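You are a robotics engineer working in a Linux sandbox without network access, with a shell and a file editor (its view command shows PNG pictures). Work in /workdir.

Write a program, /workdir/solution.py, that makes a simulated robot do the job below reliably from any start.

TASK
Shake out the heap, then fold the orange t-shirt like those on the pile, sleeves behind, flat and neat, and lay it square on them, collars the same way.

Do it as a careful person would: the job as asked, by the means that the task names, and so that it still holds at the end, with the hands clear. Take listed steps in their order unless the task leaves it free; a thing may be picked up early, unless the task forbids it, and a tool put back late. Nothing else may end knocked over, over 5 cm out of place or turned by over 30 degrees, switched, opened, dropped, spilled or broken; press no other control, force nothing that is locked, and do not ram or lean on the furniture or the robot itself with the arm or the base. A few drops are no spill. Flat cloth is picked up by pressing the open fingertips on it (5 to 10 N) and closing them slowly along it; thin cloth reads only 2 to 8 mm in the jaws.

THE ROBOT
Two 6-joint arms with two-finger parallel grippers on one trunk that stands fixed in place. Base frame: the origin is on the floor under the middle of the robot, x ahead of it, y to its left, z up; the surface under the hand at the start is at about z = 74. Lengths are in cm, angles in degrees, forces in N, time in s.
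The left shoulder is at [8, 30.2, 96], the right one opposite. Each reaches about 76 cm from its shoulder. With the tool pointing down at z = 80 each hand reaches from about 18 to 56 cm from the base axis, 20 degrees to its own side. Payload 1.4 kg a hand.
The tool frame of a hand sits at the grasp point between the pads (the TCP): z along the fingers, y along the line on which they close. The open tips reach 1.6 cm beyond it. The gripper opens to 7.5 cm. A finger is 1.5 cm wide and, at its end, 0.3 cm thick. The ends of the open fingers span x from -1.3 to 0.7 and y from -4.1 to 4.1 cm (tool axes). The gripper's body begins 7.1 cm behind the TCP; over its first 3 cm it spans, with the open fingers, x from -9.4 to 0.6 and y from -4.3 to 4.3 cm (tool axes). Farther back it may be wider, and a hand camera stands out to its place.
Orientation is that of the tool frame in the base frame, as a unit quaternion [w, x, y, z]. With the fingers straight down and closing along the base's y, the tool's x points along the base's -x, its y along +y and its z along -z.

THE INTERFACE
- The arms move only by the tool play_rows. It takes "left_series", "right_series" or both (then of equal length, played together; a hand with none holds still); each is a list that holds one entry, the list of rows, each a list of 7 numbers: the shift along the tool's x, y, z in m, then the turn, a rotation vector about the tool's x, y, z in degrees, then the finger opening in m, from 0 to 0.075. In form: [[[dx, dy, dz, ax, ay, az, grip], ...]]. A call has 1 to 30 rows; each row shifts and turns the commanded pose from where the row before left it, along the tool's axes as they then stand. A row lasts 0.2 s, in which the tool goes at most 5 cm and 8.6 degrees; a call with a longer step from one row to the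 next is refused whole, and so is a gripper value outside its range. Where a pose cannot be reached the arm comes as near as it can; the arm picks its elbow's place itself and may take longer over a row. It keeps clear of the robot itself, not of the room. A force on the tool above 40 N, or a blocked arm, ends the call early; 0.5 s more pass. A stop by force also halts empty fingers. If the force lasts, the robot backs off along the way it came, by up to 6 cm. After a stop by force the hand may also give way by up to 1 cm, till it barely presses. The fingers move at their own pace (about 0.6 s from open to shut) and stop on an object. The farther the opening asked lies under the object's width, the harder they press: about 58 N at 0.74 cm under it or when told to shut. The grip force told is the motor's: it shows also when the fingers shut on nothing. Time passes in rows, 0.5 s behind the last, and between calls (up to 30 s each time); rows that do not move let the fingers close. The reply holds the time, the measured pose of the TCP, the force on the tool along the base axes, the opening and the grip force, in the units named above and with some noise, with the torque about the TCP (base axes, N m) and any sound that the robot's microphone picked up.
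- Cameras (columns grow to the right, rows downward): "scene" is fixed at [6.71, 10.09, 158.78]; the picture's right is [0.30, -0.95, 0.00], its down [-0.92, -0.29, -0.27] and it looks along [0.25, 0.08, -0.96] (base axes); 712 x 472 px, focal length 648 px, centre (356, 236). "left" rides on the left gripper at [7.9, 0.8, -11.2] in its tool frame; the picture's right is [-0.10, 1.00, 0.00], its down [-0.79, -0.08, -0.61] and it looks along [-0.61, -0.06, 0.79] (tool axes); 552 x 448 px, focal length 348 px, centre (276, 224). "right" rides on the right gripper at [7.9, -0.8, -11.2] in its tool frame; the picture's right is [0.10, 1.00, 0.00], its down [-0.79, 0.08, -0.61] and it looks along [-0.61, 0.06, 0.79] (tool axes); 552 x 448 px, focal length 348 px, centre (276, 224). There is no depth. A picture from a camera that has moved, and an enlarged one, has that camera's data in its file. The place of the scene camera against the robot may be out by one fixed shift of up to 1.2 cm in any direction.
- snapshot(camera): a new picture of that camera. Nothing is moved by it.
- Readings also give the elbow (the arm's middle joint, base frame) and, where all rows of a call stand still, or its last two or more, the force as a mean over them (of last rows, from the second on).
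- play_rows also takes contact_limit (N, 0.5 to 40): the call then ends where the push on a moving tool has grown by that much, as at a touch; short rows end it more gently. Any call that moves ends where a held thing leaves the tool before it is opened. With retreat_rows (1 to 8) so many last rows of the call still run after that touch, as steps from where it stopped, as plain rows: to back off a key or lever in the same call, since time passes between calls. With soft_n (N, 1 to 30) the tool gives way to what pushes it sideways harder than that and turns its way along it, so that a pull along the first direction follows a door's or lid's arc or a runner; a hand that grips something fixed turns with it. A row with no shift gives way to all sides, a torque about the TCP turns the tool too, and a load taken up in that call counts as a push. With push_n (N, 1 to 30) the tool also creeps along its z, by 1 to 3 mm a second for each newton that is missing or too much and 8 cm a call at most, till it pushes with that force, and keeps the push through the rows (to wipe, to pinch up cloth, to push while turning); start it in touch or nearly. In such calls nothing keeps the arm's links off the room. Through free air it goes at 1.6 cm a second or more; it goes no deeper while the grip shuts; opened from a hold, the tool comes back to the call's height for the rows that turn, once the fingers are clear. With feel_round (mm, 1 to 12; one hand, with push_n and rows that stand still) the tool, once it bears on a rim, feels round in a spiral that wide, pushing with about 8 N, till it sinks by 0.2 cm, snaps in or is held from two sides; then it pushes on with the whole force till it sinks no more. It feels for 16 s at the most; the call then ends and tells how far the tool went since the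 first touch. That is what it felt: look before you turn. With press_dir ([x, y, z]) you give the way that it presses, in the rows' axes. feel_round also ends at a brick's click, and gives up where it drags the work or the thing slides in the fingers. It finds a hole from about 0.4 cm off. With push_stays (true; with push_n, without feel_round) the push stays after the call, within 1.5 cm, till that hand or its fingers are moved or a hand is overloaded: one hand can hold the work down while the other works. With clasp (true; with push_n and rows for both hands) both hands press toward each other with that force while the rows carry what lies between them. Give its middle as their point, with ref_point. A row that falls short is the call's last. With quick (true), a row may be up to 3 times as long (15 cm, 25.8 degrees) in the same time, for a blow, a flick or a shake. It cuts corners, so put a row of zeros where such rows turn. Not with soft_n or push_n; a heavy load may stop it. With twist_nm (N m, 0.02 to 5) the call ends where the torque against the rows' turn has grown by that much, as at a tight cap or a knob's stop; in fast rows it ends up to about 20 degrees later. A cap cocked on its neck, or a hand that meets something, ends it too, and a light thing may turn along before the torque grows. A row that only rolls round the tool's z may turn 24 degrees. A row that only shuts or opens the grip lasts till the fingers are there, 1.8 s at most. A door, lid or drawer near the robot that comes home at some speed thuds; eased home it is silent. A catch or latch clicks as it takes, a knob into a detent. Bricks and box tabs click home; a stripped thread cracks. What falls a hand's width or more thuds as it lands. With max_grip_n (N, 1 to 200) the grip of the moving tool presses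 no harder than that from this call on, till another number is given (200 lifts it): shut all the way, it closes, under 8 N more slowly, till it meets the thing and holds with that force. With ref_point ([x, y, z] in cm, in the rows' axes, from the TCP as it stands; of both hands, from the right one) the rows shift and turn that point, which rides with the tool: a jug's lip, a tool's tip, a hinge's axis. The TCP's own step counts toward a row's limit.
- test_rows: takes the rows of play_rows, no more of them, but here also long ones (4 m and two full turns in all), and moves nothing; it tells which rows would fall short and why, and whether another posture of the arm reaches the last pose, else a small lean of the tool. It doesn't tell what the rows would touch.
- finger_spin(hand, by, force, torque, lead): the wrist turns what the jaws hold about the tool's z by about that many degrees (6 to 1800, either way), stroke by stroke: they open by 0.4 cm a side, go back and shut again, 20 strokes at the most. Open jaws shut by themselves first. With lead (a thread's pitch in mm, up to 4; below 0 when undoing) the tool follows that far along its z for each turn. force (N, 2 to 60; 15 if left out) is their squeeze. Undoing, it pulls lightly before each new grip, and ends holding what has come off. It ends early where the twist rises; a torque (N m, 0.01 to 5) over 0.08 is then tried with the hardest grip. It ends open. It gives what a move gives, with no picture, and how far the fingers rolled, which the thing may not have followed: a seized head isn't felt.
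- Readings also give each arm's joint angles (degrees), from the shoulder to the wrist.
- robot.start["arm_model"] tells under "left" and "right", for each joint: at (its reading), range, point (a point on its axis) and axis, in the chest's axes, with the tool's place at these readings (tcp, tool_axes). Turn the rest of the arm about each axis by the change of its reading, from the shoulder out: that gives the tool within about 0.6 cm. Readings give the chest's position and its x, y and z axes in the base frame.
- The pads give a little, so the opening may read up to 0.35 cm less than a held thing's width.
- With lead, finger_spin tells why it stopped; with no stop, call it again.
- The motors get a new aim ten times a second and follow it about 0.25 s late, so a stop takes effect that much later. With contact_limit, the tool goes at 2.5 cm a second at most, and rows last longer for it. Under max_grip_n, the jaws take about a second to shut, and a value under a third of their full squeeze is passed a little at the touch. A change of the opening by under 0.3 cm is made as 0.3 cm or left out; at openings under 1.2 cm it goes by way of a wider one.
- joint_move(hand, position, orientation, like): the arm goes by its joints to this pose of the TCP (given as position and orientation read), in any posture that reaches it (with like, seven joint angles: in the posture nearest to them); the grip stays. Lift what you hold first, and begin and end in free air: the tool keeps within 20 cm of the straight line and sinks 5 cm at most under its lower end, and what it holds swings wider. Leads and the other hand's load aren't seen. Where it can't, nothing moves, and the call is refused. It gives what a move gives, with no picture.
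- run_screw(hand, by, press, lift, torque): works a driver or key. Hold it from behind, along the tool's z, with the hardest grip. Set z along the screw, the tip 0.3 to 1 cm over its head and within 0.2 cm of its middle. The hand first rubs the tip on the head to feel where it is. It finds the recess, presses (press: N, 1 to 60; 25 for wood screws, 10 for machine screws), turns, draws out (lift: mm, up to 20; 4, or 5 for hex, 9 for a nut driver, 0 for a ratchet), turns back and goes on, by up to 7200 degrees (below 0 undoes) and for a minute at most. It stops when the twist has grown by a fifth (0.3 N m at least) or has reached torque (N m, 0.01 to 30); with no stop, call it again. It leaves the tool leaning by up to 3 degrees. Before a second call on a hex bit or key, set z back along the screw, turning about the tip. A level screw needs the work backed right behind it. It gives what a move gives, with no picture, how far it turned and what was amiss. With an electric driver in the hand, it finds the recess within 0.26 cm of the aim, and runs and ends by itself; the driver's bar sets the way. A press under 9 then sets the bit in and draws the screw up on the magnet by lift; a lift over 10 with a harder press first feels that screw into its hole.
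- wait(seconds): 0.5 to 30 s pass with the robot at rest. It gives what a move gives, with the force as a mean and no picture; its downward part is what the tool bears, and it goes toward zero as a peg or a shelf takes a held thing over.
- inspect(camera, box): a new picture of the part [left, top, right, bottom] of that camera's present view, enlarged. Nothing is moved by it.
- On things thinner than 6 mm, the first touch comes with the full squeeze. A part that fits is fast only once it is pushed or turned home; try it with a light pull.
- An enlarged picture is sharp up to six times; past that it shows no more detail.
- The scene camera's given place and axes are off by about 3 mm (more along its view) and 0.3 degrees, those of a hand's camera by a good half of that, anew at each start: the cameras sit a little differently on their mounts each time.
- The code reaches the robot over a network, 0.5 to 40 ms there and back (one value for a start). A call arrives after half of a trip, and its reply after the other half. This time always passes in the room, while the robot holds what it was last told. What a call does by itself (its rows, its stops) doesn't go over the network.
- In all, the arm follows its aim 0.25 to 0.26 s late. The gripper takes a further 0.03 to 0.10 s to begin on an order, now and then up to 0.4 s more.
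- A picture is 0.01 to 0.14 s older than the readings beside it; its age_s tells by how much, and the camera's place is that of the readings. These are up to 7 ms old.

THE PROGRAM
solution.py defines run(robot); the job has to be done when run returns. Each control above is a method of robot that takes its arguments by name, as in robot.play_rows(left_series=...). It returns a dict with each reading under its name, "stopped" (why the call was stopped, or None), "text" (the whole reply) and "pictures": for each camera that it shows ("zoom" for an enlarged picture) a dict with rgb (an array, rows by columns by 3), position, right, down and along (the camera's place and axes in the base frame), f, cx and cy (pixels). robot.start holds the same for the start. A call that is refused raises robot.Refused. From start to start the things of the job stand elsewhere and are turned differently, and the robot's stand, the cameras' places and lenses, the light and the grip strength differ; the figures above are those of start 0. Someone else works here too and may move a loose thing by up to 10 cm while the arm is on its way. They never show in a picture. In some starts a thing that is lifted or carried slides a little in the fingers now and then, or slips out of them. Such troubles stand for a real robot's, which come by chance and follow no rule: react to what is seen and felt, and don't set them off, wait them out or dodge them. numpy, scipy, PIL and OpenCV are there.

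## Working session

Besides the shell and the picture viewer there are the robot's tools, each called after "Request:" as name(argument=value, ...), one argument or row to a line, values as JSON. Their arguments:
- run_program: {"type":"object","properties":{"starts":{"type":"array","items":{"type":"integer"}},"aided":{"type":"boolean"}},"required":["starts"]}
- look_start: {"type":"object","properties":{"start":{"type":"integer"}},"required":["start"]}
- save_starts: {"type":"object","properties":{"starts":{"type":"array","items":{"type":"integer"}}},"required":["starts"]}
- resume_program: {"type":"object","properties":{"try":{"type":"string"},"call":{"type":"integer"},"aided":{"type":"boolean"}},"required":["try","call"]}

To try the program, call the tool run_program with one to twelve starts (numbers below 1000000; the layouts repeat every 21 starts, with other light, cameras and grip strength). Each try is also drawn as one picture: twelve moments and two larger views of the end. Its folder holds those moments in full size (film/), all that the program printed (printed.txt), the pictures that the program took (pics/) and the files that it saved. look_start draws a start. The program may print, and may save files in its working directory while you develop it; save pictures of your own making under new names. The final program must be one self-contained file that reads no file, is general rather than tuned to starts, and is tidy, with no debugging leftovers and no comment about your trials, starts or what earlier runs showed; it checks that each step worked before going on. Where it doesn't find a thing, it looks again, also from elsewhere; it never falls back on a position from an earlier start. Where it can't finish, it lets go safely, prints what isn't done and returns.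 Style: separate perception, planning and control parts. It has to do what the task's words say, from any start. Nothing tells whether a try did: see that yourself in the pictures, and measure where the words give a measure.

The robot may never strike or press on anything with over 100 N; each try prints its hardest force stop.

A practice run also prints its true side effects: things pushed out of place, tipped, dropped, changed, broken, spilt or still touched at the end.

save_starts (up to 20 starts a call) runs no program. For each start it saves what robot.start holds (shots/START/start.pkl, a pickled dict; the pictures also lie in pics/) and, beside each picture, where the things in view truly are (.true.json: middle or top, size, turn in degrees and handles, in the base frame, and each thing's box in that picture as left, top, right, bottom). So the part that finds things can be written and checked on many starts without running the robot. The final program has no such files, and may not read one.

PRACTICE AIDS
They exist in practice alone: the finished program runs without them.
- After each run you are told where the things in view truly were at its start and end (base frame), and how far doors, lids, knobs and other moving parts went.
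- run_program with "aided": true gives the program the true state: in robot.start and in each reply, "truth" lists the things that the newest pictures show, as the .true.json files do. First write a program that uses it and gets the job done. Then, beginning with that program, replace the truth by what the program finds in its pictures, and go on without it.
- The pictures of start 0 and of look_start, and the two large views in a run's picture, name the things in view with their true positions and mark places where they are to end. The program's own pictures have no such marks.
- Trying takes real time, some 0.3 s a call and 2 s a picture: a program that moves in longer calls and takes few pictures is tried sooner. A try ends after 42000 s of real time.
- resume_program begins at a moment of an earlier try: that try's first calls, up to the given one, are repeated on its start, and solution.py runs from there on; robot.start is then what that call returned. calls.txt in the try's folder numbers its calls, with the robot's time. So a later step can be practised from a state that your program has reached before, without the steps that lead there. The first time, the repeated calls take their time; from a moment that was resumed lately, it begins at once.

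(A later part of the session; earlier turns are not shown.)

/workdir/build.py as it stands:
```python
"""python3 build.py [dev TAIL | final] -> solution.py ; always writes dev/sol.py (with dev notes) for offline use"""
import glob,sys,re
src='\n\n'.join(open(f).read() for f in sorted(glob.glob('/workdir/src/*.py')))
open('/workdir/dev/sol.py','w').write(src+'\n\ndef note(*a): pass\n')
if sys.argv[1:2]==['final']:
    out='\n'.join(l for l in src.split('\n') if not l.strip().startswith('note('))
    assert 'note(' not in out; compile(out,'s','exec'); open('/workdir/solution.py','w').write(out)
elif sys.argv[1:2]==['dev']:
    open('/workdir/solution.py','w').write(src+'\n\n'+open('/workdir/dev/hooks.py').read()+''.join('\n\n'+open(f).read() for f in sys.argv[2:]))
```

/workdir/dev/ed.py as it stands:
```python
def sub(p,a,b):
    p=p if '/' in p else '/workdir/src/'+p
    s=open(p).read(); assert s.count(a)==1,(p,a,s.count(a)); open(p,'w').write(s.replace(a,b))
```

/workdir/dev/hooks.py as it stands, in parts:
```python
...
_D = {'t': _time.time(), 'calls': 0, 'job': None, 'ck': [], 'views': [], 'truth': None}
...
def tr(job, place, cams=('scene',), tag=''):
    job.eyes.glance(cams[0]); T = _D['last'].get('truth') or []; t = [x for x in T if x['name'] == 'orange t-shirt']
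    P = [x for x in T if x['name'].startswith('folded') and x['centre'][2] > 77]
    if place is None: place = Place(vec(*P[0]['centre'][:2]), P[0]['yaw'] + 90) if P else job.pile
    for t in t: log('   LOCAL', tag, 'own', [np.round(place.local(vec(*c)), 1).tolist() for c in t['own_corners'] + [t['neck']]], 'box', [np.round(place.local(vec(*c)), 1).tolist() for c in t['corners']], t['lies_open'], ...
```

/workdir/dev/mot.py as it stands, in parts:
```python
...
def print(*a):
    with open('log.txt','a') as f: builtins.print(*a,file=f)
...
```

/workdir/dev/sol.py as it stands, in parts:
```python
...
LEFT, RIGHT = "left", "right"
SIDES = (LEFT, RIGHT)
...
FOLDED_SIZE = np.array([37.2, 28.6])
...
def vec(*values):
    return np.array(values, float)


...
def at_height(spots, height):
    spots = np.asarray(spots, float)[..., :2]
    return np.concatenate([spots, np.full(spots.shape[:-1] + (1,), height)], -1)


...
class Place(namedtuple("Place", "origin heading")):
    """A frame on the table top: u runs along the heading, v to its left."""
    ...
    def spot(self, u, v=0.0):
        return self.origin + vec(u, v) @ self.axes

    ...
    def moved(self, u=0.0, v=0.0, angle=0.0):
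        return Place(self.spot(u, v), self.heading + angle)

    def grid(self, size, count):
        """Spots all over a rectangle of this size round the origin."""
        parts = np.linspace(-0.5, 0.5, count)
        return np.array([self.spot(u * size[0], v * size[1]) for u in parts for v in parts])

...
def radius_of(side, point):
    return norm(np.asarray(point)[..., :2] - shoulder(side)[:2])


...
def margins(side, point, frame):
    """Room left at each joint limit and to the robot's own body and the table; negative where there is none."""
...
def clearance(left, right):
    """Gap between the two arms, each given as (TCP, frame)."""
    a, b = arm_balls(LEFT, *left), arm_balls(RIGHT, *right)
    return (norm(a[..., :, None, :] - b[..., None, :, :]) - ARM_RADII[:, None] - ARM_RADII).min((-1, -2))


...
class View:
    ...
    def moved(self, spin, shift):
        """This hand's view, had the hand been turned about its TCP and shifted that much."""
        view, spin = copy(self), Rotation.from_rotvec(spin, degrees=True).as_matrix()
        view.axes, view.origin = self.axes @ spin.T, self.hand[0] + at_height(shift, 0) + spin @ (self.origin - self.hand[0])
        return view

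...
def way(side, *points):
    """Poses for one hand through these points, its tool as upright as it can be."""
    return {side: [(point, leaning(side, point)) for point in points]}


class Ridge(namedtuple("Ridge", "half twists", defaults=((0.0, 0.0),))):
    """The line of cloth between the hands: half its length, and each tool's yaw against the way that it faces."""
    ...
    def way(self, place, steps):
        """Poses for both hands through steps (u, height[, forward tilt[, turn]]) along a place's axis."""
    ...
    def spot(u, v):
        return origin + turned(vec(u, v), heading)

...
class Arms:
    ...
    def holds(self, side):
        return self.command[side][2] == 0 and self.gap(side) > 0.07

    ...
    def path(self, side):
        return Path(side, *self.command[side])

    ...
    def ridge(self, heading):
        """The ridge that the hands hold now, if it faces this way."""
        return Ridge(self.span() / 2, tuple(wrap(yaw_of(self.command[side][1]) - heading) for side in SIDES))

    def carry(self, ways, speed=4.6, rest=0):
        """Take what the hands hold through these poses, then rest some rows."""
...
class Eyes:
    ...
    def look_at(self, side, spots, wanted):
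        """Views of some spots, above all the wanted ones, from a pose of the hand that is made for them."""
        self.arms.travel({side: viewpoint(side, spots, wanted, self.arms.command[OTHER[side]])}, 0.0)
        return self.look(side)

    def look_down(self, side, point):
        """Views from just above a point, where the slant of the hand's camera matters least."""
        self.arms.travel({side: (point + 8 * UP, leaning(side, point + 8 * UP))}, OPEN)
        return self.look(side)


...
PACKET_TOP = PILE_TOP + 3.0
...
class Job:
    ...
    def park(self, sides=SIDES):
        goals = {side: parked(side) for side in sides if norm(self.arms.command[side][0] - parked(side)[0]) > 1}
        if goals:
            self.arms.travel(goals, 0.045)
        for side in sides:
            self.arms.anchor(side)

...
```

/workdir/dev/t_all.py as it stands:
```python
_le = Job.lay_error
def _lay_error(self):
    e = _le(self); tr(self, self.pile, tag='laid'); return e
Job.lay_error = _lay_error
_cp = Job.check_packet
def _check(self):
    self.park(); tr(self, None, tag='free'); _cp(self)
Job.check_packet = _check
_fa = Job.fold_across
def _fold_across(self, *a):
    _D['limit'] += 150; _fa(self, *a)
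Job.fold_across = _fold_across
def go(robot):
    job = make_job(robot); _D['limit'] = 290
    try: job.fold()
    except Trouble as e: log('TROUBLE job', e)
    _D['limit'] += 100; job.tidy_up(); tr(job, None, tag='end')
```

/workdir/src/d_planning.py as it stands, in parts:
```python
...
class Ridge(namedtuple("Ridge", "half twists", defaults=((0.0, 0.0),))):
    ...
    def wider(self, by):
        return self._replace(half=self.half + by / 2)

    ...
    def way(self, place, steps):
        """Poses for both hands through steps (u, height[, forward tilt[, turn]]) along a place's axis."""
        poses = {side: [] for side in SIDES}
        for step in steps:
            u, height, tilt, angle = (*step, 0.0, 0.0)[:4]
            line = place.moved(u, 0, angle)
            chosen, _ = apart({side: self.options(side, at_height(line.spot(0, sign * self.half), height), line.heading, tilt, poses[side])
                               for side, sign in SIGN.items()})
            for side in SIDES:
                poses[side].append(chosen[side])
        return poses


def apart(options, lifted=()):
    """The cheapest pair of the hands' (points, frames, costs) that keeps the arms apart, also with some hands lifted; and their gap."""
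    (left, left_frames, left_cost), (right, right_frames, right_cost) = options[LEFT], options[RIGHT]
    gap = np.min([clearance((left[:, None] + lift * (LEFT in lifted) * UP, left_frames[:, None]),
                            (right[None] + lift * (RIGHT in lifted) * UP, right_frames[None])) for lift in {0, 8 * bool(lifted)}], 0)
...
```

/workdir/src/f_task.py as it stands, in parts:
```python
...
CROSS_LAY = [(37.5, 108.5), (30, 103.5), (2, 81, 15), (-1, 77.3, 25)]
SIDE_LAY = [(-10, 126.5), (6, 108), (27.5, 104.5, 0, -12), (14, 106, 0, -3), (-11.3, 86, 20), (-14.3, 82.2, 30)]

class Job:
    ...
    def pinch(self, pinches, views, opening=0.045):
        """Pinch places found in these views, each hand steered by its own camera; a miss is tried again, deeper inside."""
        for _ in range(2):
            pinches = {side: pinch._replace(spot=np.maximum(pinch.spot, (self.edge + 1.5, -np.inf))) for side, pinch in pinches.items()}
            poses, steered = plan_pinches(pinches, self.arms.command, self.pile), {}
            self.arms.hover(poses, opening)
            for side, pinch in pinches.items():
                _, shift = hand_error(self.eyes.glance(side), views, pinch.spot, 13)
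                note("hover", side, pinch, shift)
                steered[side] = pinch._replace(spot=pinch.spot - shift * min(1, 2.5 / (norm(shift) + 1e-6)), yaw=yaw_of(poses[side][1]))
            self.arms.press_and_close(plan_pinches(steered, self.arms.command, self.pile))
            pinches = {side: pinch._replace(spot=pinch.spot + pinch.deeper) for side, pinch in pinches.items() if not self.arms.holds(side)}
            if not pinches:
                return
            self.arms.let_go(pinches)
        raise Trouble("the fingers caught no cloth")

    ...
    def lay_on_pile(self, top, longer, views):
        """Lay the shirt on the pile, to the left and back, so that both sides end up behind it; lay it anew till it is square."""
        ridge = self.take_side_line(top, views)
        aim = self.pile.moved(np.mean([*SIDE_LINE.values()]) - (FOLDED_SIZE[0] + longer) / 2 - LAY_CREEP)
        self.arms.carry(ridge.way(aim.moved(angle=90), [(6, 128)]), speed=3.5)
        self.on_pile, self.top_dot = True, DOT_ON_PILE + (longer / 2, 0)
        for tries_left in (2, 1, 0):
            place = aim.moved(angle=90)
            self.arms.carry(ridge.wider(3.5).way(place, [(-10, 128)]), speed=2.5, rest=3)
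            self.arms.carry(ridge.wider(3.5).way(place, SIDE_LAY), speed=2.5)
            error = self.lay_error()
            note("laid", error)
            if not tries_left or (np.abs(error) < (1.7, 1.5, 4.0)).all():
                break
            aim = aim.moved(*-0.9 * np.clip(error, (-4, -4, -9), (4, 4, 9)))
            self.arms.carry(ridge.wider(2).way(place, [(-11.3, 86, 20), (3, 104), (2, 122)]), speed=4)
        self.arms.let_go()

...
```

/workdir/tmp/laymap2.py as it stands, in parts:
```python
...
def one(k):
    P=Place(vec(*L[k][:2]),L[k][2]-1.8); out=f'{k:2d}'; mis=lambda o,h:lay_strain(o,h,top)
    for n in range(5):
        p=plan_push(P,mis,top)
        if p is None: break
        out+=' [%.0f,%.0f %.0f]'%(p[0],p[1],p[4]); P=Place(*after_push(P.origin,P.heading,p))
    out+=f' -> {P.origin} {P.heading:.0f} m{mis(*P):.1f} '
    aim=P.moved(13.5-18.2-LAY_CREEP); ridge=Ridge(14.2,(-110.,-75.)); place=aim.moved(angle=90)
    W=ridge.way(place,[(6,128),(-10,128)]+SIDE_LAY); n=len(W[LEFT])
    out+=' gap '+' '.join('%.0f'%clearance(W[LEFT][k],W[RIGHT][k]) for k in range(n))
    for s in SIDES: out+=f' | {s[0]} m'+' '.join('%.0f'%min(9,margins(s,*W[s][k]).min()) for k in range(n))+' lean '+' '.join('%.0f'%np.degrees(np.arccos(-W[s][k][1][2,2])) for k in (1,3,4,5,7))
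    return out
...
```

```bash
cd /workdir; python3 - <<'EOF'
import sys; sys.path.insert(0,'/workdir/dev')
from off import *
for k,(x,y,h) in {0:(52.5,-30.2,-42),1:(47.2,-20.8,-20),2:(54.1,-24.7,-33),4:(52.5,-26.4,-39),6:(55,-24.9,-33),9:(53.1,-27.8,-39),10:(57,-11.8,-6),11:(47.3,-24.5,-30),15:(53.1,-23,-34),17:(47.9,-24.6,-32),20:(52.3,-25.1,-35),3:(49.8,-16.7,-14)}.items():
    place=Place(vec(x,y),h).moved(-6,0,90); ridge=Ridge(14.2,(-110.,-75.))
    r=radius_of(LEFT,place.spot(-10,14.2)); s=np.interp(r,(58,63),(-10,-3)); z=np.interp(r,(58,63),(126.5,123))
    W=ridge.way(place,[(6,126),(s,z+1.5),(s,z),(s+16-0.4*(s+10),108)])
    print(k,round(r,1),round(s,1),[(round(margins(LEFT,*W[LEFT][j]).min()),round(np.degrees(np.arccos(-W[LEFT][j][1][2,2]))),round(float(clearance(W[LEFT][j],W[RIGHT][j])))) for j in range(4)])
EOF
```

```text
0 59.5 -7.9 [(3, 87, 8), (-11, 93, 2), (-9, 93, 2), (3, 67, 4)]
1 56.5 -10.0 [(2, 61, 16), (0, 70, 8), (4, 70, 7), (4, 29, 10)]
2 58.1 -9.9 [(4, 70, 16), (-5, 70, 14), (-2, 70, 13), (7, 46, 15)]
4 57.0 -10.0 [(3, 83, 10), (-5, 70, 15), (-2, 70, 13), (3, 46, 15)]
6 58.7 -9.1 [(2, 70, 16), (-5, 70, 14), (-2, 70, 13), (5, 46, 15)]
9 58.5 -9.3 [(5, 87, 8), (-7, 70, 14), (-4, 70, 13), (3, 53, 16)]
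10 57.9 -10.0 [(2, 61, 16), (-2, 70, 14), (1, 70, 13), (3, 29, 12)]
11 56.3 -10.0 [(5, 65, 17), (0, 70, 9), (4, 70, 8), (8, 38, 11)]
15 55.8 -10.0 [(4, 70, 16), (-2, 70, 14), (2, 70, 12), (4, 50, 15)]
17 55.9 -10.0 [(3, 65, 17), (0, 70, 10), (4, 70, 9), (6, 38, 12)]
20 57.0 -10.0 [(2, 70, 16), (-4, 70, 13), (0, 70, 11), (2, 50, 15)]
3 55.9 -10.0 [(3, 59, 15), (1, 70, 9), (5, 70, 8), (8, 29, 11)]
```

```bash
cd /workdir; python3 - <<'EOF'
import sys; sys.path.insert(0,'/workdir/dev')
from ed import sub
sub('src/d_planning.py','''                poses[side].append(chosen[side])
        return poses
''','''                poses[side].append(chosen[side])
        return poses

    def within_reach(self, place, steps):
        """The first of these steps that both arms reach with ease, else the last."""
        return next((step for step in steps if all(margins(side, *poses[0]).min() > 1 for side, poses in self.way(place, [step]).items())),
                    steps[-1])
''')
sub('src/f_task.py','''SIDE_LAY = [(-10, 126.5), (6, 108),''','''SIDE_LAY_STARTS = [(-10, 127), (-10, 124), (-7, 124), (-4, 124), (-1, 123)]
SIDE_LAY = [(6, 108),''')
sub('src/f_task.py','''        self.arms.carry(ridge.way(aim.moved(angle=90), [(6, 128)]), speed=3.5)
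''','''        self.arms.carry(ridge.way(aim.moved(angle=90), [(6, 127)]), speed=3.5)
        taut = ridge.wider(3.5)
''')
sub('src/f_task.py','''            self.arms.carry(ridge.wider(3.5).way(place, [(-10, 128)]), speed=2.5, rest=3)
            self.arms.carry(ridge.wider(3.5).way(place, SIDE_LAY), speed=2.5)
''','''            self.arms.carry(taut.way(place, [taut.within_reach(place, SIDE_LAY_STARTS)]), speed=2.5, rest=3)
            self.arms.carry(taut.way(place, SIDE_LAY), speed=2.5)
''')
EOF
cat dev/ed.py; python3 build.py dev dev/t_all.py
sed -i 's/W=ridge.way(place,\[(6,128),(-10,128)\]+SIDE_LAY); n=len(W\[LEFT\])/st=ridge.within_reach(place,SIDE_LAY_STARTS); out+=str(st); W0=ridge.way(place,[(6,127)]); W1=ridge.way(place,[st]); W2=ridge.way(place,SIDE_LAY); W={s:W0[s]+W1[s]+W2[s] for s in SIDES}; n=len(W[LEFT])/; s/for k in (1,3,4,5,7)/for k in range(n)/' tmp/laymap2.py; python3 tmp/laymap2.py
```

```text
def sub(p,a,b):
    p=p if '/' in p else '/workdir/src/'+p
    s=open(p).read(); assert s.count(a)==1,(p,a,s.count(a)); open(p,'w').write(s.replace(a,b))
 0 [-15,-16 17] -> [ 52.5 -30.2] -42 m2.3 (-1, 123) gap 8 4 13 17 15 4 5 | l m4 4 2 3 3 2 3 lean 90 90 46 48 40 32 33 | r m5 7 4 3 5 8 9 lean 77 72 46 66 57 20 30
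 1 [-15,-16 21] -> [ 47.2 -20.8] -20 m0.9 (-10, 127) gap 15 7 8 8 8 3 5 | l m3 3 4 6 2 4 3 lean 62 70 28 17 19 25 31 | r m3 6 5 4 3 9 9 lean 73 71 40 53 43 26 30
 2 [-15,-16 19] -> [ 54.1 -24.7] -33 m1.2 (-10, 124) gap 8 10 10 15 14 4 4 | l m4 4 3 2 3 4 5 lean 90 70 40 32 32 32 33 | r m5 2 4 2 4 9 7 lean 82 64 49 71 61 26 30
 3 [-15,-16 21] -> [ 49.8 -16.7] -14 m3.0 (-10, 127) gap 15 9 9 9 8 4 4 | l m2 3 3 8 4 4 6 lean 61 70 25 17 19 26 29 | r m2 4 4 6 4 9 9 lean 75 75 46 61 49 26 31
 4 [-15,-16 17] -> [ 52.5 -26.4] -39 m0.0 (-10, 124) gap 9 11 11 13 12 4 4 | l m7 4 4 4 3 6 5 lean 87 70 40 35 37 32 32 | r m5 4 4 2 5 9 9 lean 77 61 46 66 57 25 30
 5 [-15,-16 21] -> [ 46.8 -18.7] -18 m1.3 (-10, 127) gap 16 9 8 8 8 4 4 | l m3 5 4 8 5 8 2 lean 61 70 25 17 19 25 26 | r m3 3 4 3 3 9 9 lean 73 73 40 53 43 26 30
 6 [-15,-16 17] -> [ 55.  -24.9] -33 m1.7 (-10, 124) gap 8 11 13 13 13 4 4 | l m4 2 3 2 9 3 3 lean 90 70 40 32 40 32 33 | r m3 5 3 4 3 9 5 lean 82 67 54 72 58 26 30
 7 [-8,-16 17] -> [ 43.  -17.3] -16 m0.7 (-10, 127) gap 17 6 8 12 9 4 3 | l m3 3 3 9 4 6 2 lean 57 70 22 17 17 21 21 | r m3 2 3 2 6 9 9 lean 72 64 34 50 43 26 30
 8 [-15,-16 19] -> [ 45.1 -21.1] -23 m0.1 (-10, 127) gap 15 7 9 9 10 5 9 | l m2 5 2 6 3 6 2 lean 61 70 25 17 19 26 35 | r m3 2 6 4 4 9 9 lean 69 64 38 50 43 20 30
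 9 [-15,-16 13] -> [ 53.1 -27.8] -39 m1.3 (-7, 124) gap 9 13 12 13 13 4 5 | l m3 2 2 2 8 4 5 lean 87 70 41 40 40 32 33 | r m3 5 3 3 4 5 9 lean 77 64 46 65 54 20 30
10 [-8,-16 7] [-15,-16 13] -> [ 57.  -11.8] -6 m15.3 (-10, 124) gap 16 10 9 11 9 4 4 | l m5 3 2 7 6 6 7 lean 65 70 28 17 22 29 34 | r m2 3 5 4 2 5 8 lean 98 90 64 79 64 38 42
11 [-15,-16 15] -> [ 47.3 -24.5] -30 m0.0 (-10, 127) gap 16 8 8 8 9 5 3 | l m3 3 3 3 3 4 3 lean 67 70 32 19 24 25 31 | r m6 2 3 5 2 9 9 lean 73 64 38 54 42 20 30
13 [-11,-16 19] -> [ 43.6 -17.7] -14 m0.1 (-10, 127) gap 16 6 7 9 8 4 6 | l m2 3 9 9 3 4 2 lean 58 67 25 17 17 21 30 | r m2 4 2 6 2 9 9 lean 69 67 34 50 38 26 30
14 [-15,-16 21] -> [ 44.7 -20.8] -22 m0.1 (-10, 127) gap 17 9 8 9 8 4 6 | l m3 5 4 7 4 6 4 lean 61 70 25 17 19 26 26 | r m2 2 2 5 2 9 9 lean 72 69 34 50 38 20 30
15 [-15,-16 17] -> [ 53.1 -23. ] -34 m1.7 (-10, 124) gap 16 12 13 13 12 4 6 | l m3 5 2 3 6 2 3 lean 70 70 35 32 32 24 26 | r m3 3 4 3 3 8 9 lean 77 65 50 67 54 25 30
16 [-15,-16 23] -> [ 49.4 -16.5] -13 m2.5 (-10, 127) gap 15 8 6 10 9 4 4 | l m3 4 4 8 5 5 6 lean 61 70 25 17 19 26 31 | r m3 5 2 2 2 9 2 lean 75 75 44 58 50 26 30
17 [-15,-16 19] -> [ 47.9 -24.6] -32 m0.0 (-10, 127) gap 16 9 10 12 11 4 4 | l m4 3 3 8 3 8 3 lean 67 70 32 24 24 28 31 | r m6 2 2 4 4 9 9 lean 73 64 43 57 47 20 30
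18 [-8,-16 23] -> [ 39.9 -17. ] -10 m4.1 (-10, 127) gap 14 5 5 7 8 4 8 | l m2 2 3 2 6 6 -0 lean 57 67 21 13 17 25 60 | r m3 2 2 3 3 9 9 lean 64 64 28 42 34 21 30
19 [-15,-16 25] -> [ 44.6 -16.3] -12 m1.1 (-10, 127) gap 16 7 8 9 8 3 4 | l m2 3 9 9 3 5 6 lean 57 67 25 17 17 21 31 | r m5 2 3 3 4 9 9 lean 73 67 38 50 42 26 30
20 [-15,-16 17] -> [ 52.3 -25.1] -35 m0.7 (-10, 124) gap 16 9 10 14 13 4 6 | l m2 2 5 2 4 2 4 lean 70 70 40 32 32 26 28 | r m4 2 4 3 4 7 9 lean 77 61 46 66 57 20 30
```

```bash
cd /workdir; cat dev/dry.sh; sed -i "s/_D\['limit'\] = 290/_D['limit'] = 330/" dev/t_all.py; python3 build.py dev dev/t_all.py; (bash dev/dry.sh 3 /workdir/tmp/fake4.py 2>&1 | tail -30 | cut -c1-200)
```

```text
#!/bin/bash
mkdir -p /workdir/tmp/dry; cd /workdir/tmp/dry; rm -f log.txt; python3 /workdir/dev/mock.py "$@" 2>&1 | tail -8; grep -A12 CRASH log.txt; grep -E "WARN|TROUBLE" log.txt | head -12; grep ' t=' log.txt | tail -1 | cut -c1-60
WARN clearance let_go<lay_on_pile<fold 1.9
#166 [travel<park<tidy_up] 0s t=282.2 | r [ 18.2 -53.  100. 
```

```bash
cd /workdir; python3 - <<'EOF'
import sys; sys.path.insert(0,'/workdir/dev')
from ed import sub
sub('dev/t_all.py','''    self.park(); tr(self, None, tag='free'); _cp(self)
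''','''    self.park(); tr(self, None, tag='free'); extra_views(self); _cp(self)
def extra_views(self):
    spots = self.pile.grid(FOLDED_SIZE + 4, 7); _D['limit'] += 30
    self.eyes.look_at(LEFT, spots, np.ones(len(spots), bool)); self.park()
    self.eyes.look_at(RIGHT, spots, np.ones(len(spots), bool)); self.eyes.look_down(RIGHT, at_height(self.pile.spot(-2.6), PACKET_TOP))
''')
EOF
python3 build.py dev dev/t_all.py; (bash dev/dry.sh 18 /workdir/tmp/fake4.py 2>&1 | tail -30 | cut -c1-200)
```

```text
WARN clearance travel<hover<pinch -1.3
#262 [travel<park<tidy_up] 0s t=371.2 | r [ 18.2 -53.  100. 
```

```bash
cd /workdir; grep -B6 -A8 "WARN clear" tmp/dry/log.txt | cut -c1-220; cat tmp/fake4.py | head -60
```

```text
#91 see left
   aligned left [0. 0. 0.] [ 1.2 -0.8]
#92 [travel<look_at<survey] 0s t=133.9 | r [ 47.1  -7.2 109. ] e[ 0.  0. -0.] 0d F[0 0 0] g0.0
#93 see right
   aligned right [0. 0. 0.] [ 1.2 -0.8]
   spread (22.5,16.0,0.0) 46.4 None
WARN clearance travel<hover<pinch -1.3
#94 [travel<hover<pinch] 0s t=136.2 | l [24.2 -4.6 77.6] e[-0. -0. -0.] 0d F[0 0 0] g4.5
#95 see left
   hover l [24.2 -4.6] c39 yaw -67 lean 0 shift [ 1.2 -0.8]
#96 [press_and_close<pinch<take_tips] 0s t=139.7 | l [22.4 -2.7 73.6] e[-0. -0. -0.] 0d F[0 0 0] g0.3
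#97 [carry<shake<take_tail] 0s t=142.2 | l [ 36.   6. 146.] e[-0. -0. -0.] 0d F[0 0 0] g0.3
#98 [whip<shake<take_tail] 0s t=143.7 | l [ 36.   6. 146.] e[-0. -0. -0.] 0d F[0 0 0] g0.3
#99 [carry<take_tail<find_hem] 0s t=146.8 | l [ 43.3  47.1 104. ] e[-0. -0. -0.] 0d F[0 0 0] g0.3
#100 [travel<park<survey] 0s t=149.7 | r [ 18.2 -53.  100. ] e[ 0.  0. -0.] 0d F[0 0 0] g4.5
_S={'pile':Place(*true_pile(START)),'spans':[76,58,70,44,72,44,72,44],'dots':[None,1],'hem':[None,None,1,1,1],'err':[vec(1.5,-2,4)]}
find_pile=lambda views,guess,search:(guess or _S['pile'],1.0)
hand_error=lambda *a:(vec(0,0,0),vec(1.2,-.8))
overhang=lambda *a:0
def _taut(self,ridge,place,h):
    r=Ridge(_S['spans'].pop(0)/2); self.carry(r.way(place,[(0,h)])); return r
Arms.tauten=_taut
class Outline:
    def __init__(s,views,pile,height=0):
        a=np.radians(np.arange(0,360,10)); s.rim=s.spots=vec(42,12)+12*np.stack([np.cos(a),np.sin(a)],1); s.by_table=np.ones(36,bool)&(START%2==1); s.views=views
    def tip(s,d,near=None): return near if near is not None else vec(33,22 if len(_S['spans'])%2 else 8) if d[0]<-.9 else vec(34,0)+10*d*vec(0,1)*(d[1]>0)
    def inward(s,spot): return unit(vec(50,16)-spot) if abs(spot[1])>.1 else vec(0,1)
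    def hem(s): return (vec(31,39),vec(32,-6)) if _S['hem'].pop(0) else None
    def body(s,place): return place,46.4
    def top_half(s,place): return place.moved(-2.5),36.5,-23,23
def find_dot(views,near,h):
    if _S['dots'] and _S['dots'].pop(0) is None: return None
    return near+vec(2.7,0)*(h<74.5)
knit_heading=lambda v,near,h: near.heading+(_S['err'].pop()[2] if h>80 and _S['err'] else 0)
```

```bash
cd /workdir; python3 - <<'EOF'
import sys; sys.path.insert(0,'/workdir/dev')
from ed import sub
sub('src/f_task.py','''        for _ in range(2):
            pinches = {side: pinch._replace(spot=np.maximum''','''        self.park([side for side in SIDES if side not in pinches and not self.arms.holds(side)])
        for _ in range(2):
            pinches = {side: pinch._replace(spot=np.maximum''')
EOF
python3 build.py dev dev/t_all.py; for s in 18 4 9; do (bash dev/dry.sh $s /workdir/tmp/fake4.py 2>&1 | tail -30 | cut -c1-200); done; cp -r src src_052
```

```text
#262 [travel<park<tidy_up] 0s t=371.2 | r [ 18.2 -53.  100. 
#217 [travel<park<tidy_up] 0s t=345.3 | r [ 18.2 -53.  100. 
#170 [travel<park<tidy_up] 0s t=286.1 | r [ 18.2 -53.  100. 
```

Request:
run_program(
  starts=[88,89,90,91,92,93,94,95,97,98,99,100],
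  aided=true,
)

```text
start 88: the program ran to its end; ended at 435 s after 285 calls; force stops 0; side effects: none; picture: runs/052_start88/film.png
truly, at the start (base frame, cm): orange t-shirt middle [32.4, 16.4, 78.6], its own corners (two of the hem, then the upper outer ends) [[42.2, 12.1, 74.2], [39.0, 14.0, 74.1], [42.0, 20.3, 77.0], [41.9, 18.9, 74.4]], the middle of its top edge [26.6, 18.5, 81.9], 12% lying open; folded orange t-shirt middle [47.5, -36.3, 77.9], turned -104.0 degrees; folded orange t-shirt middle [47.0, -35.6, 76.0], turned -107.0 degrees; shirt board middle [47.4, -36.0, 74.5], turned -106.0 degrees
truly, at the end (base frame, cm): orange t-shirt middle [43.0, -36.8, 79.8], its own corners (two of the hem, then the upper outer ends) [[53.4, -36.0, 79.1], [46.9, -51.1, 79.1], [50.4, -41.9, 79.0], [47.8, -36.1, 79.0]], the middle of its top edge [62.4, -40.0, 79.1], 33% lying open; folded orange t-shirt middle [47.7, -36.8, 77.9], turned -103.0 degrees; folded orange t-shirt middle [47.2, -36.1, 76.0], turned -106.0 degrees; shirt board middle [47.6, -36.5, 74.5], turned -105.0 degrees
truly, parts that move: left curtain slides from 0 (shut) to 806 (open) mm: 644.6 at the start, 644.6 to 644.6 on the way, 644.6 at the end

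start 89: the program ran to its end; ended at 411 s after 274 calls; force stops 0; side effects: none; picture: runs/052_start89/film.png
truly, at the start (base frame, cm): orange t-shirt middle [27.6, 20.5, 78.1], its own corners (two of the hem, then the upper outer ends) [[37.1, 21.8, 74.9], [26.8, 18.3, 74.1], [36.3, 31.2, 74.8], [35.2, 14.1, 74.1]], the middle of its top edge [17.0, 23.9, 74.4], 12% lying open; folded orange t-shirt middle [46.4, -31.7, 77.9], turned -77.0 degrees; folded orange t-shirt middle [45.7, -31.3, 76.0], turned -79.0 degrees; shirt board middle [46.2, -31.5, 74.5], turned -78.0 degrees
truly, at the end (base frame, cm): orange t-shirt middle [44.9, -30.9, 80.0], its own corners (two of the hem, then the upper outer ends) [[57.6, -19.9, 79.1], [50.6, -35.4, 80.2], [49.9, -28.1, 80.4], [50.0, -30.6, 79.0]], the middle of its top edge [63.6, -28.4, 79.1], 32% lying open; folded orange t-shirt middle [47.9, -30.2, 77.9], turned -83.0 degrees
truly, parts that move: left curtain slides from 0 (shut) to 806 (open) mm: 644.6 at the start, 644.6 to 644.6 on the way, 644.6 at the end

start 90: the program ran to its end; ended at 268 s after 179 calls; force stops 0; side effects: none; picture: runs/052_start90/film.png
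truly, at the start (base frame, cm): orange t-shirt middle [31.4, 18.5, 78.1], its own corners (two of the hem, then the upper outer ends) [[21.9, 17.2, 74.9], [32.2, 20.7, 74.1], [22.7, 7.8, 74.8], [23.8, 24.9, 74.1]], the middle of its top edge [42.0, 15.1, 74.4], 12% lying open; folded orange t-shirt middle [51.0, -35.1, 77.9], turned -98.0 degrees; folded orange t-shirt middle [50.5, -34.4, 76.0], turned -101.0 degrees; shirt board middle [50.9, -34.8, 74.5], turned -100.0 degrees
truly, at the end (base frame, cm): orange t-shirt middle [48.5, -32.8, 79.4], its own corners (two of the hem, then the upper outer ends) [[60.4, -22.6, 78.9], [57.5, -40.9, 79.3], [55.6, -35.1, 79.0], [49.5, -29.1, 79.4]], the middle of its top edge [66.6, -36.6, 79.1], 33% lying open; folded orange t-shirt middle [50.6, -35.3, 77.9], turned -98.0 degrees; folded orange t-shirt middle [50.1, -34.6, 76.0], turned -100.0 degrees
truly, parts that move: left curtain slides from 0 (shut) to 806 (open) mm: 644.6 at the start, 644.6 to 644.6 on the way, 644.6 at the end

start 91: the program ran to its end; ended at 331 s after 208 calls; force stops 0; side effects: promo tee is still touched; picture: runs/052_start91/film.png
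truly, at the start (base frame, cm): orange t-shirt middle [27.6, 20.5, 78.1], its own corners (two of the hem, then the upper outer ends) [[37.1, 21.8, 74.9], [26.8, 18.3, 74.1], [36.3, 31.2, 74.8], [35.2, 14.1, 74.1]], the middle of its top edge [17.0, 23.9, 74.4], 12% lying open; folded orange t-shirt middle [40.9, -32.3, 77.9], turned -88.0 degrees; folded orange t-shirt middle [40.3, -31.7, 76.0], turned -91.0 degrees; shirt board middle [40.8, -32.0, 74.5], turned -89.0 degrees
truly, at the end (base frame, cm): orange t-shirt middle [29.6, 11.1, 119.3], its own corners (two of the hem, then the upper outer ends) [[30.9, 46.4, 131.7], [34.5, 27.8, 106.9], [34.5, -13.5, 130.2], [26.2, 16.3, 91.9]], the middle of its top edge [28.5, -12.8, 114.9], 16% lying open
truly, parts that move: left curtain slides from 0 (shut) to 806 (open) mm: 644.6 at the start, 644.6 to 644.6 on the way, 644.6 at the end

start 92: the program ran to its end; ended at 331 s after 190 calls; force stops 0; side effects: promo tee is still touched; picture: runs/052_start92/film.png
truly, at the start (base frame, cm): orange t-shirt middle [27.6, 20.5, 78.1], its own corners (two of the hem, then the upper outer ends) [[37.1, 21.8, 74.9], [26.8, 18.3, 74.1], [36.3, 31.2, 74.8], [35.2, 14.1, 74.1]], the middle of its top edge [17.0, 23.9, 74.4], 12% lying open; folded orange t-shirt middle [42.7, -32.8, 77.9], turned -85.0 degrees; folded orange t-shirt middle [42.1, -32.3, 76.0], turned -88.0 degrees; shirt board middle [42.6, -32.6, 74.5], turned -86.0 degrees
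truly, at the end (base frame, cm): orange t-shirt middle [57.0, 15.6, 74.7], its own corners (two of the hem, then the upper outer ends) [[22.4, -5.7, 77.6], [22.2, 37.7, 77.0], [76.9, 46.5, 76.0], [72.6, -11.4, 74.6]], the middle of its top edge [85.3, 16.6, 74.0], 87% lying open; folded orange t-shirt middle [42.1, -32.3, 76.0], turned -88.0 degrees; shirt board middle [42.6, -32.6, 74.5], turned -86.0 degrees; folded orange t-shirt middle [42.7, -32.9, 77.9], turned -85.0 degrees

start 93: the program ran to its end; ended at 251 s after 156 calls; force stops 0; side effects: none; picture: runs/052_start93/film.png
truly, at the start (base frame, cm): orange t-shirt middle [31.6, 17.6, 78.6], its own corners (two of the hem, then the upper outer ends) [[21.8, 21.9, 74.2], [25.0, 20.0, 74.1], [22.0, 13.7, 77.0], [22.1, 15.0, 74.4]], the middle of its top edge [37.4, 15.5, 81.9], 12% lying open
truly, at the end (base frame, cm): orange t-shirt middle [44.5, -36.6, 79.9], its own corners (two of the hem, then the upper outer ends) [[56.4, -36.2, 79.1], [51.7, -48.1, 79.8], [52.0, -38.6, 79.2], [52.1, -32.3, 79.0]], the middle of its top edge [62.4, -41.1, 79.1], 31% lying open; folded orange t-shirt middle [49.5, -37.3, 77.9], turned -108.0 degrees; folded orange t-shirt middle [49.1, -36.5, 76.0], turned -111.0 degrees; shirt board middle [49.5, -37.0, 74.5], turned -109.0 degrees
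truly, parts that move: left curtain slides from 0 (shut) to 806 (open) mm: 644.6 at the start, 644.6 to 644.6 on the way, 644.6 at the end

start 94: the program ran to its end; ended at 309 s after 191 calls; force stops 0; side effects: none; picture: runs/052_start94/film.png
truly, at the start (base frame, cm): orange t-shirt middle [37.6, 20.5, 78.1], its own corners (two of the hem, then the upper outer ends) [[47.1, 21.8, 74.9], [36.8, 18.3, 74.1], [46.3, 31.2, 74.8], [45.2, 14.1, 74.1]], the middle of its top edge [27.0, 23.9, 74.4], 12% lying open
truly, at the end (base frame, cm): orange t-shirt middle [55.6, -27.1, 79.8], its own corners (two of the hem, then the upper outer ends) [[65.1, -17.6, 79.1], [68.2, -32.9, 80.8], [64.5, -24.2, 79.0], [54.8, -26.3, 80.6]], the middle of its top edge [72.8, -20.9, 79.1], 32% lying open
truly, parts that move: left curtain slides from 0 (shut) to 806 (open) mm: 644.6 at the start, 644.6 to 644.6 on the way, 644.6 at the end

start 95: the program ran to its end; ended at 266 s after 170 calls; force stops 0; side effects: none; picture: runs/052_start95/film.png
truly, at the start (base frame, cm): orange t-shirt middle [32.4, 16.4, 78.6], its own corners (two of the hem, then the upper outer ends) [[42.2, 12.1, 74.2], [39.0, 14.0, 74.1], [42.0, 20.3, 77.0], [41.9, 18.9, 74.4]], the middle of its top edge [26.6, 18.5, 81.9], 12% lying open; folded orange t-shirt middle [43.7, -33.4, 77.9], turned -98.0 degrees; folded orange t-shirt middle [43.2, -32.8, 76.0], turned -101.0 degrees; shirt board middle [43.6, -33.2, 74.5], turned -99.0 degrees
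truly, at the end (base frame, cm): orange t-shirt middle [48.2, 27.3, 74.8], its own corners (two of the hem, then the upper outer ends) [[68.6, 39.9, 74.1], [46.0, 1.6, 74.2], [36.3, 5.8, 74.1], [69.5, 41.2, 75.3]], the middle of its top edge [63.1, 15.2, 74.2], 51% lying open; folded orange t-shirt middle [43.7, -33.5, 77.9], turned -98.0 degrees; folded orange t-shirt middle [43.1, -32.8, 76.0], turned -101.0 degrees; shirt board middle [43.6, -33.2, 74.5], turned -99.0 degrees
truly, parts that move: brown carton left wall turns from 90 (shut) to 0 (open) degrees: 2 at the start, 2 to 2 on the way, 2 at the end; left curtain slides from 0 (shut) to 806 (open) mm: 644.6 at the start, 644.6 to 644.6 on the way, 644.6 at the end

start 97: the program ran to its end; ended at 411 s after 247 calls; force stops 0; side effects: none; picture: runs/052_start97/film.png
truly, at the start (base frame, cm): orange t-shirt middle [31.6, 22.6, 78.6], its own corners (two of the hem, then the upper outer ends) [[21.8, 26.9, 74.2], [25.0, 25.0, 74.1], [22.0, 18.7, 77.0], [22.1, 20.1, 74.4]], the middle of its top edge [37.4, 20.5, 81.9], 12% lying open; folded orange t-shirt middle [43.3, -31.9, 77.9], turned -79.0 degrees; folded orange t-shirt middle [42.6, -31.5, 76.0], turned -82.0 degrees; shirt board middle [43.2, -31.7, 74.5], turned -81.0 degrees
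truly, at the end (base frame, cm): orange t-shirt middle [41.5, -32.4, 80.1], its own corners (two of the hem, then the upper outer ends) [[54.5, -30.5, 79.4], [51.8, -43.9, 79.4], [48.1, -33.1, 80.2], [45.2, -31.0, 79.7]], the middle of its top edge [60.6, -27.7, 79.3], 31% lying open; folded orange t-shirt middle [44.0, -30.8, 77.9], turned -85.0 degrees; folded orange t-shirt middle [43.3, -31.0, 76.0], turned -86.0 degrees; shirt board middle [42.9, -31.8, 74.5], turned -82.0 degrees

start 98: the program ran to its end; ended at 330 s after 199 calls; force stops 1, the hardest at 43 N; side effects: promo tee is still touched; picture: runs/052_start98/film.png
truly, at the start (base frame, cm): orange t-shirt middle [27.6, 20.5, 78.1], its own corners (two of the hem, then the upper outer ends) [[37.1, 21.8, 74.9], [26.8, 18.3, 74.1], [36.3, 31.2, 74.8], [35.2, 14.1, 74.1]], the middle of its top edge [17.0, 23.9, 74.4], 12% lying open; folded orange t-shirt middle [42.6, -34.0, 77.9], turned -81.0 degrees; folded orange t-shirt middle [41.9, -33.6, 76.0], turned -83.0 degrees; shirt board middle [42.4, -33.8, 74.5], turned -82.0 degrees
truly, at the end (base frame, cm): orange t-shirt middle [57.6, 12.4, 75.9], its own corners (two of the hem, then the upper outer ends) [[54.6, 41.2, 74.2], [71.3, 40.1, 82.2], [66.9, -9.4, 80.8], [34.3, 10.8, 75.2]], the middle of its top edge [51.4, -12.1, 74.2], 54% lying open; folded orange t-shirt middle [42.6, -34.0, 77.9], turned -81.0 degrees; shirt board middle [42.4, -33.8, 74.5], turned -82.0 degrees; folded orange t-shirt middle [41.9, -33.6, 76.0], turned -83.0 degrees; left curtain middle [92.3, -12.4, 117.4], slid to 64.46 (shut 0.0, open 80.6)
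truly, parts that move: left curtain slides from 0 (shut) to 806 (open) mm: 644.6 at the start, 644.6 to 644.6 on the way, 644.6 at the end

start 99: the program ran to its end; ended at 334 s after 201 calls; force stops 0; side effects: promo tee is still touched; picture: runs/052_start99/film.png
truly, at the start (base frame, cm): orange t-shirt middle [32.4, 16.3, 78.6], its own corners (two of the hem, then the upper outer ends) [[42.2, 12.1, 74.2], [39.0, 14.0, 74.1], [42.0, 20.3, 77.0], [41.9, 18.9, 74.4]], the middle of its top edge [26.6, 18.4, 81.9], 12% lying open; folded orange t-shirt middle [49.1, -33.3, 77.9], turned -99.0 degrees; folded orange t-shirt middle [48.6, -32.6, 76.0], turned -101.0 degrees
truly, at the end (base frame, cm): orange t-shirt middle [59.7, 11.9, 75.3], its own corners (two of the hem, then the upper outer ends) [[69.0, 48.9, 83.7], [40.7, 40.5, 74.6], [35.6, -10.0, 74.9], [57.9, 0.6, 74.6]], the middle of its top edge [68.2, -14.6, 76.8], 57% lying open; folded orange t-shirt middle [48.6, -32.6, 76.0], turned -101.0 degrees; shirt board middle [49.0, -33.0, 74.5], turned -100.0 degrees; folded orange t-shirt middle [49.1, -33.3, 77.9], turned -99.0 degrees

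start 100: the program ran to its end; ended at 286 s after 172 calls; force stops 0; side effects: none; picture: runs/052_start100/film.png
truly, at the start (base frame, cm): orange t-shirt middle [32.6, 15.5, 78.1], its own corners (two of the hem, then the upper outer ends) [[42.1, 16.8, 74.9], [31.8, 13.3, 74.1], [41.3, 26.2, 74.8], [40.2, 9.1, 74.1]], the middle of its top edge [22.0, 18.9, 74.4], 12% lying open; folded orange t-shirt middle [50.0, -31.1, 77.9], turned -70.0 degrees; folded orange t-shirt middle [49.2, -30.8, 76.0], turned -73.0 degrees; shirt board middle [49.7, -30.9, 74.5], turned -71.0 degrees
truly, at the end (base frame, cm): orange t-shirt middle [45.7, -31.4, 79.3], its own corners (two of the hem, then the upper outer ends) [[52.6, -15.6, 78.0], [58.2, -40.1, 79.9], [53.0, -30.6, 79.0], [47.3, -25.4, 79.9]], the middle of its top edge [64.0, -24.5, 79.1], 34% lying open; folded orange t-shirt middle [49.8, -32.2, 77.9], turned -69.0 degrees; folded orange t-shirt middle [49.0, -31.8, 76.0], turned -72.0 degrees
truly, parts that move: left curtain slides from 0 (shut) to 806 (open) mm: 644.6 at the start, 644.6 to 644.6 on the way, 644.6 at the end
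```

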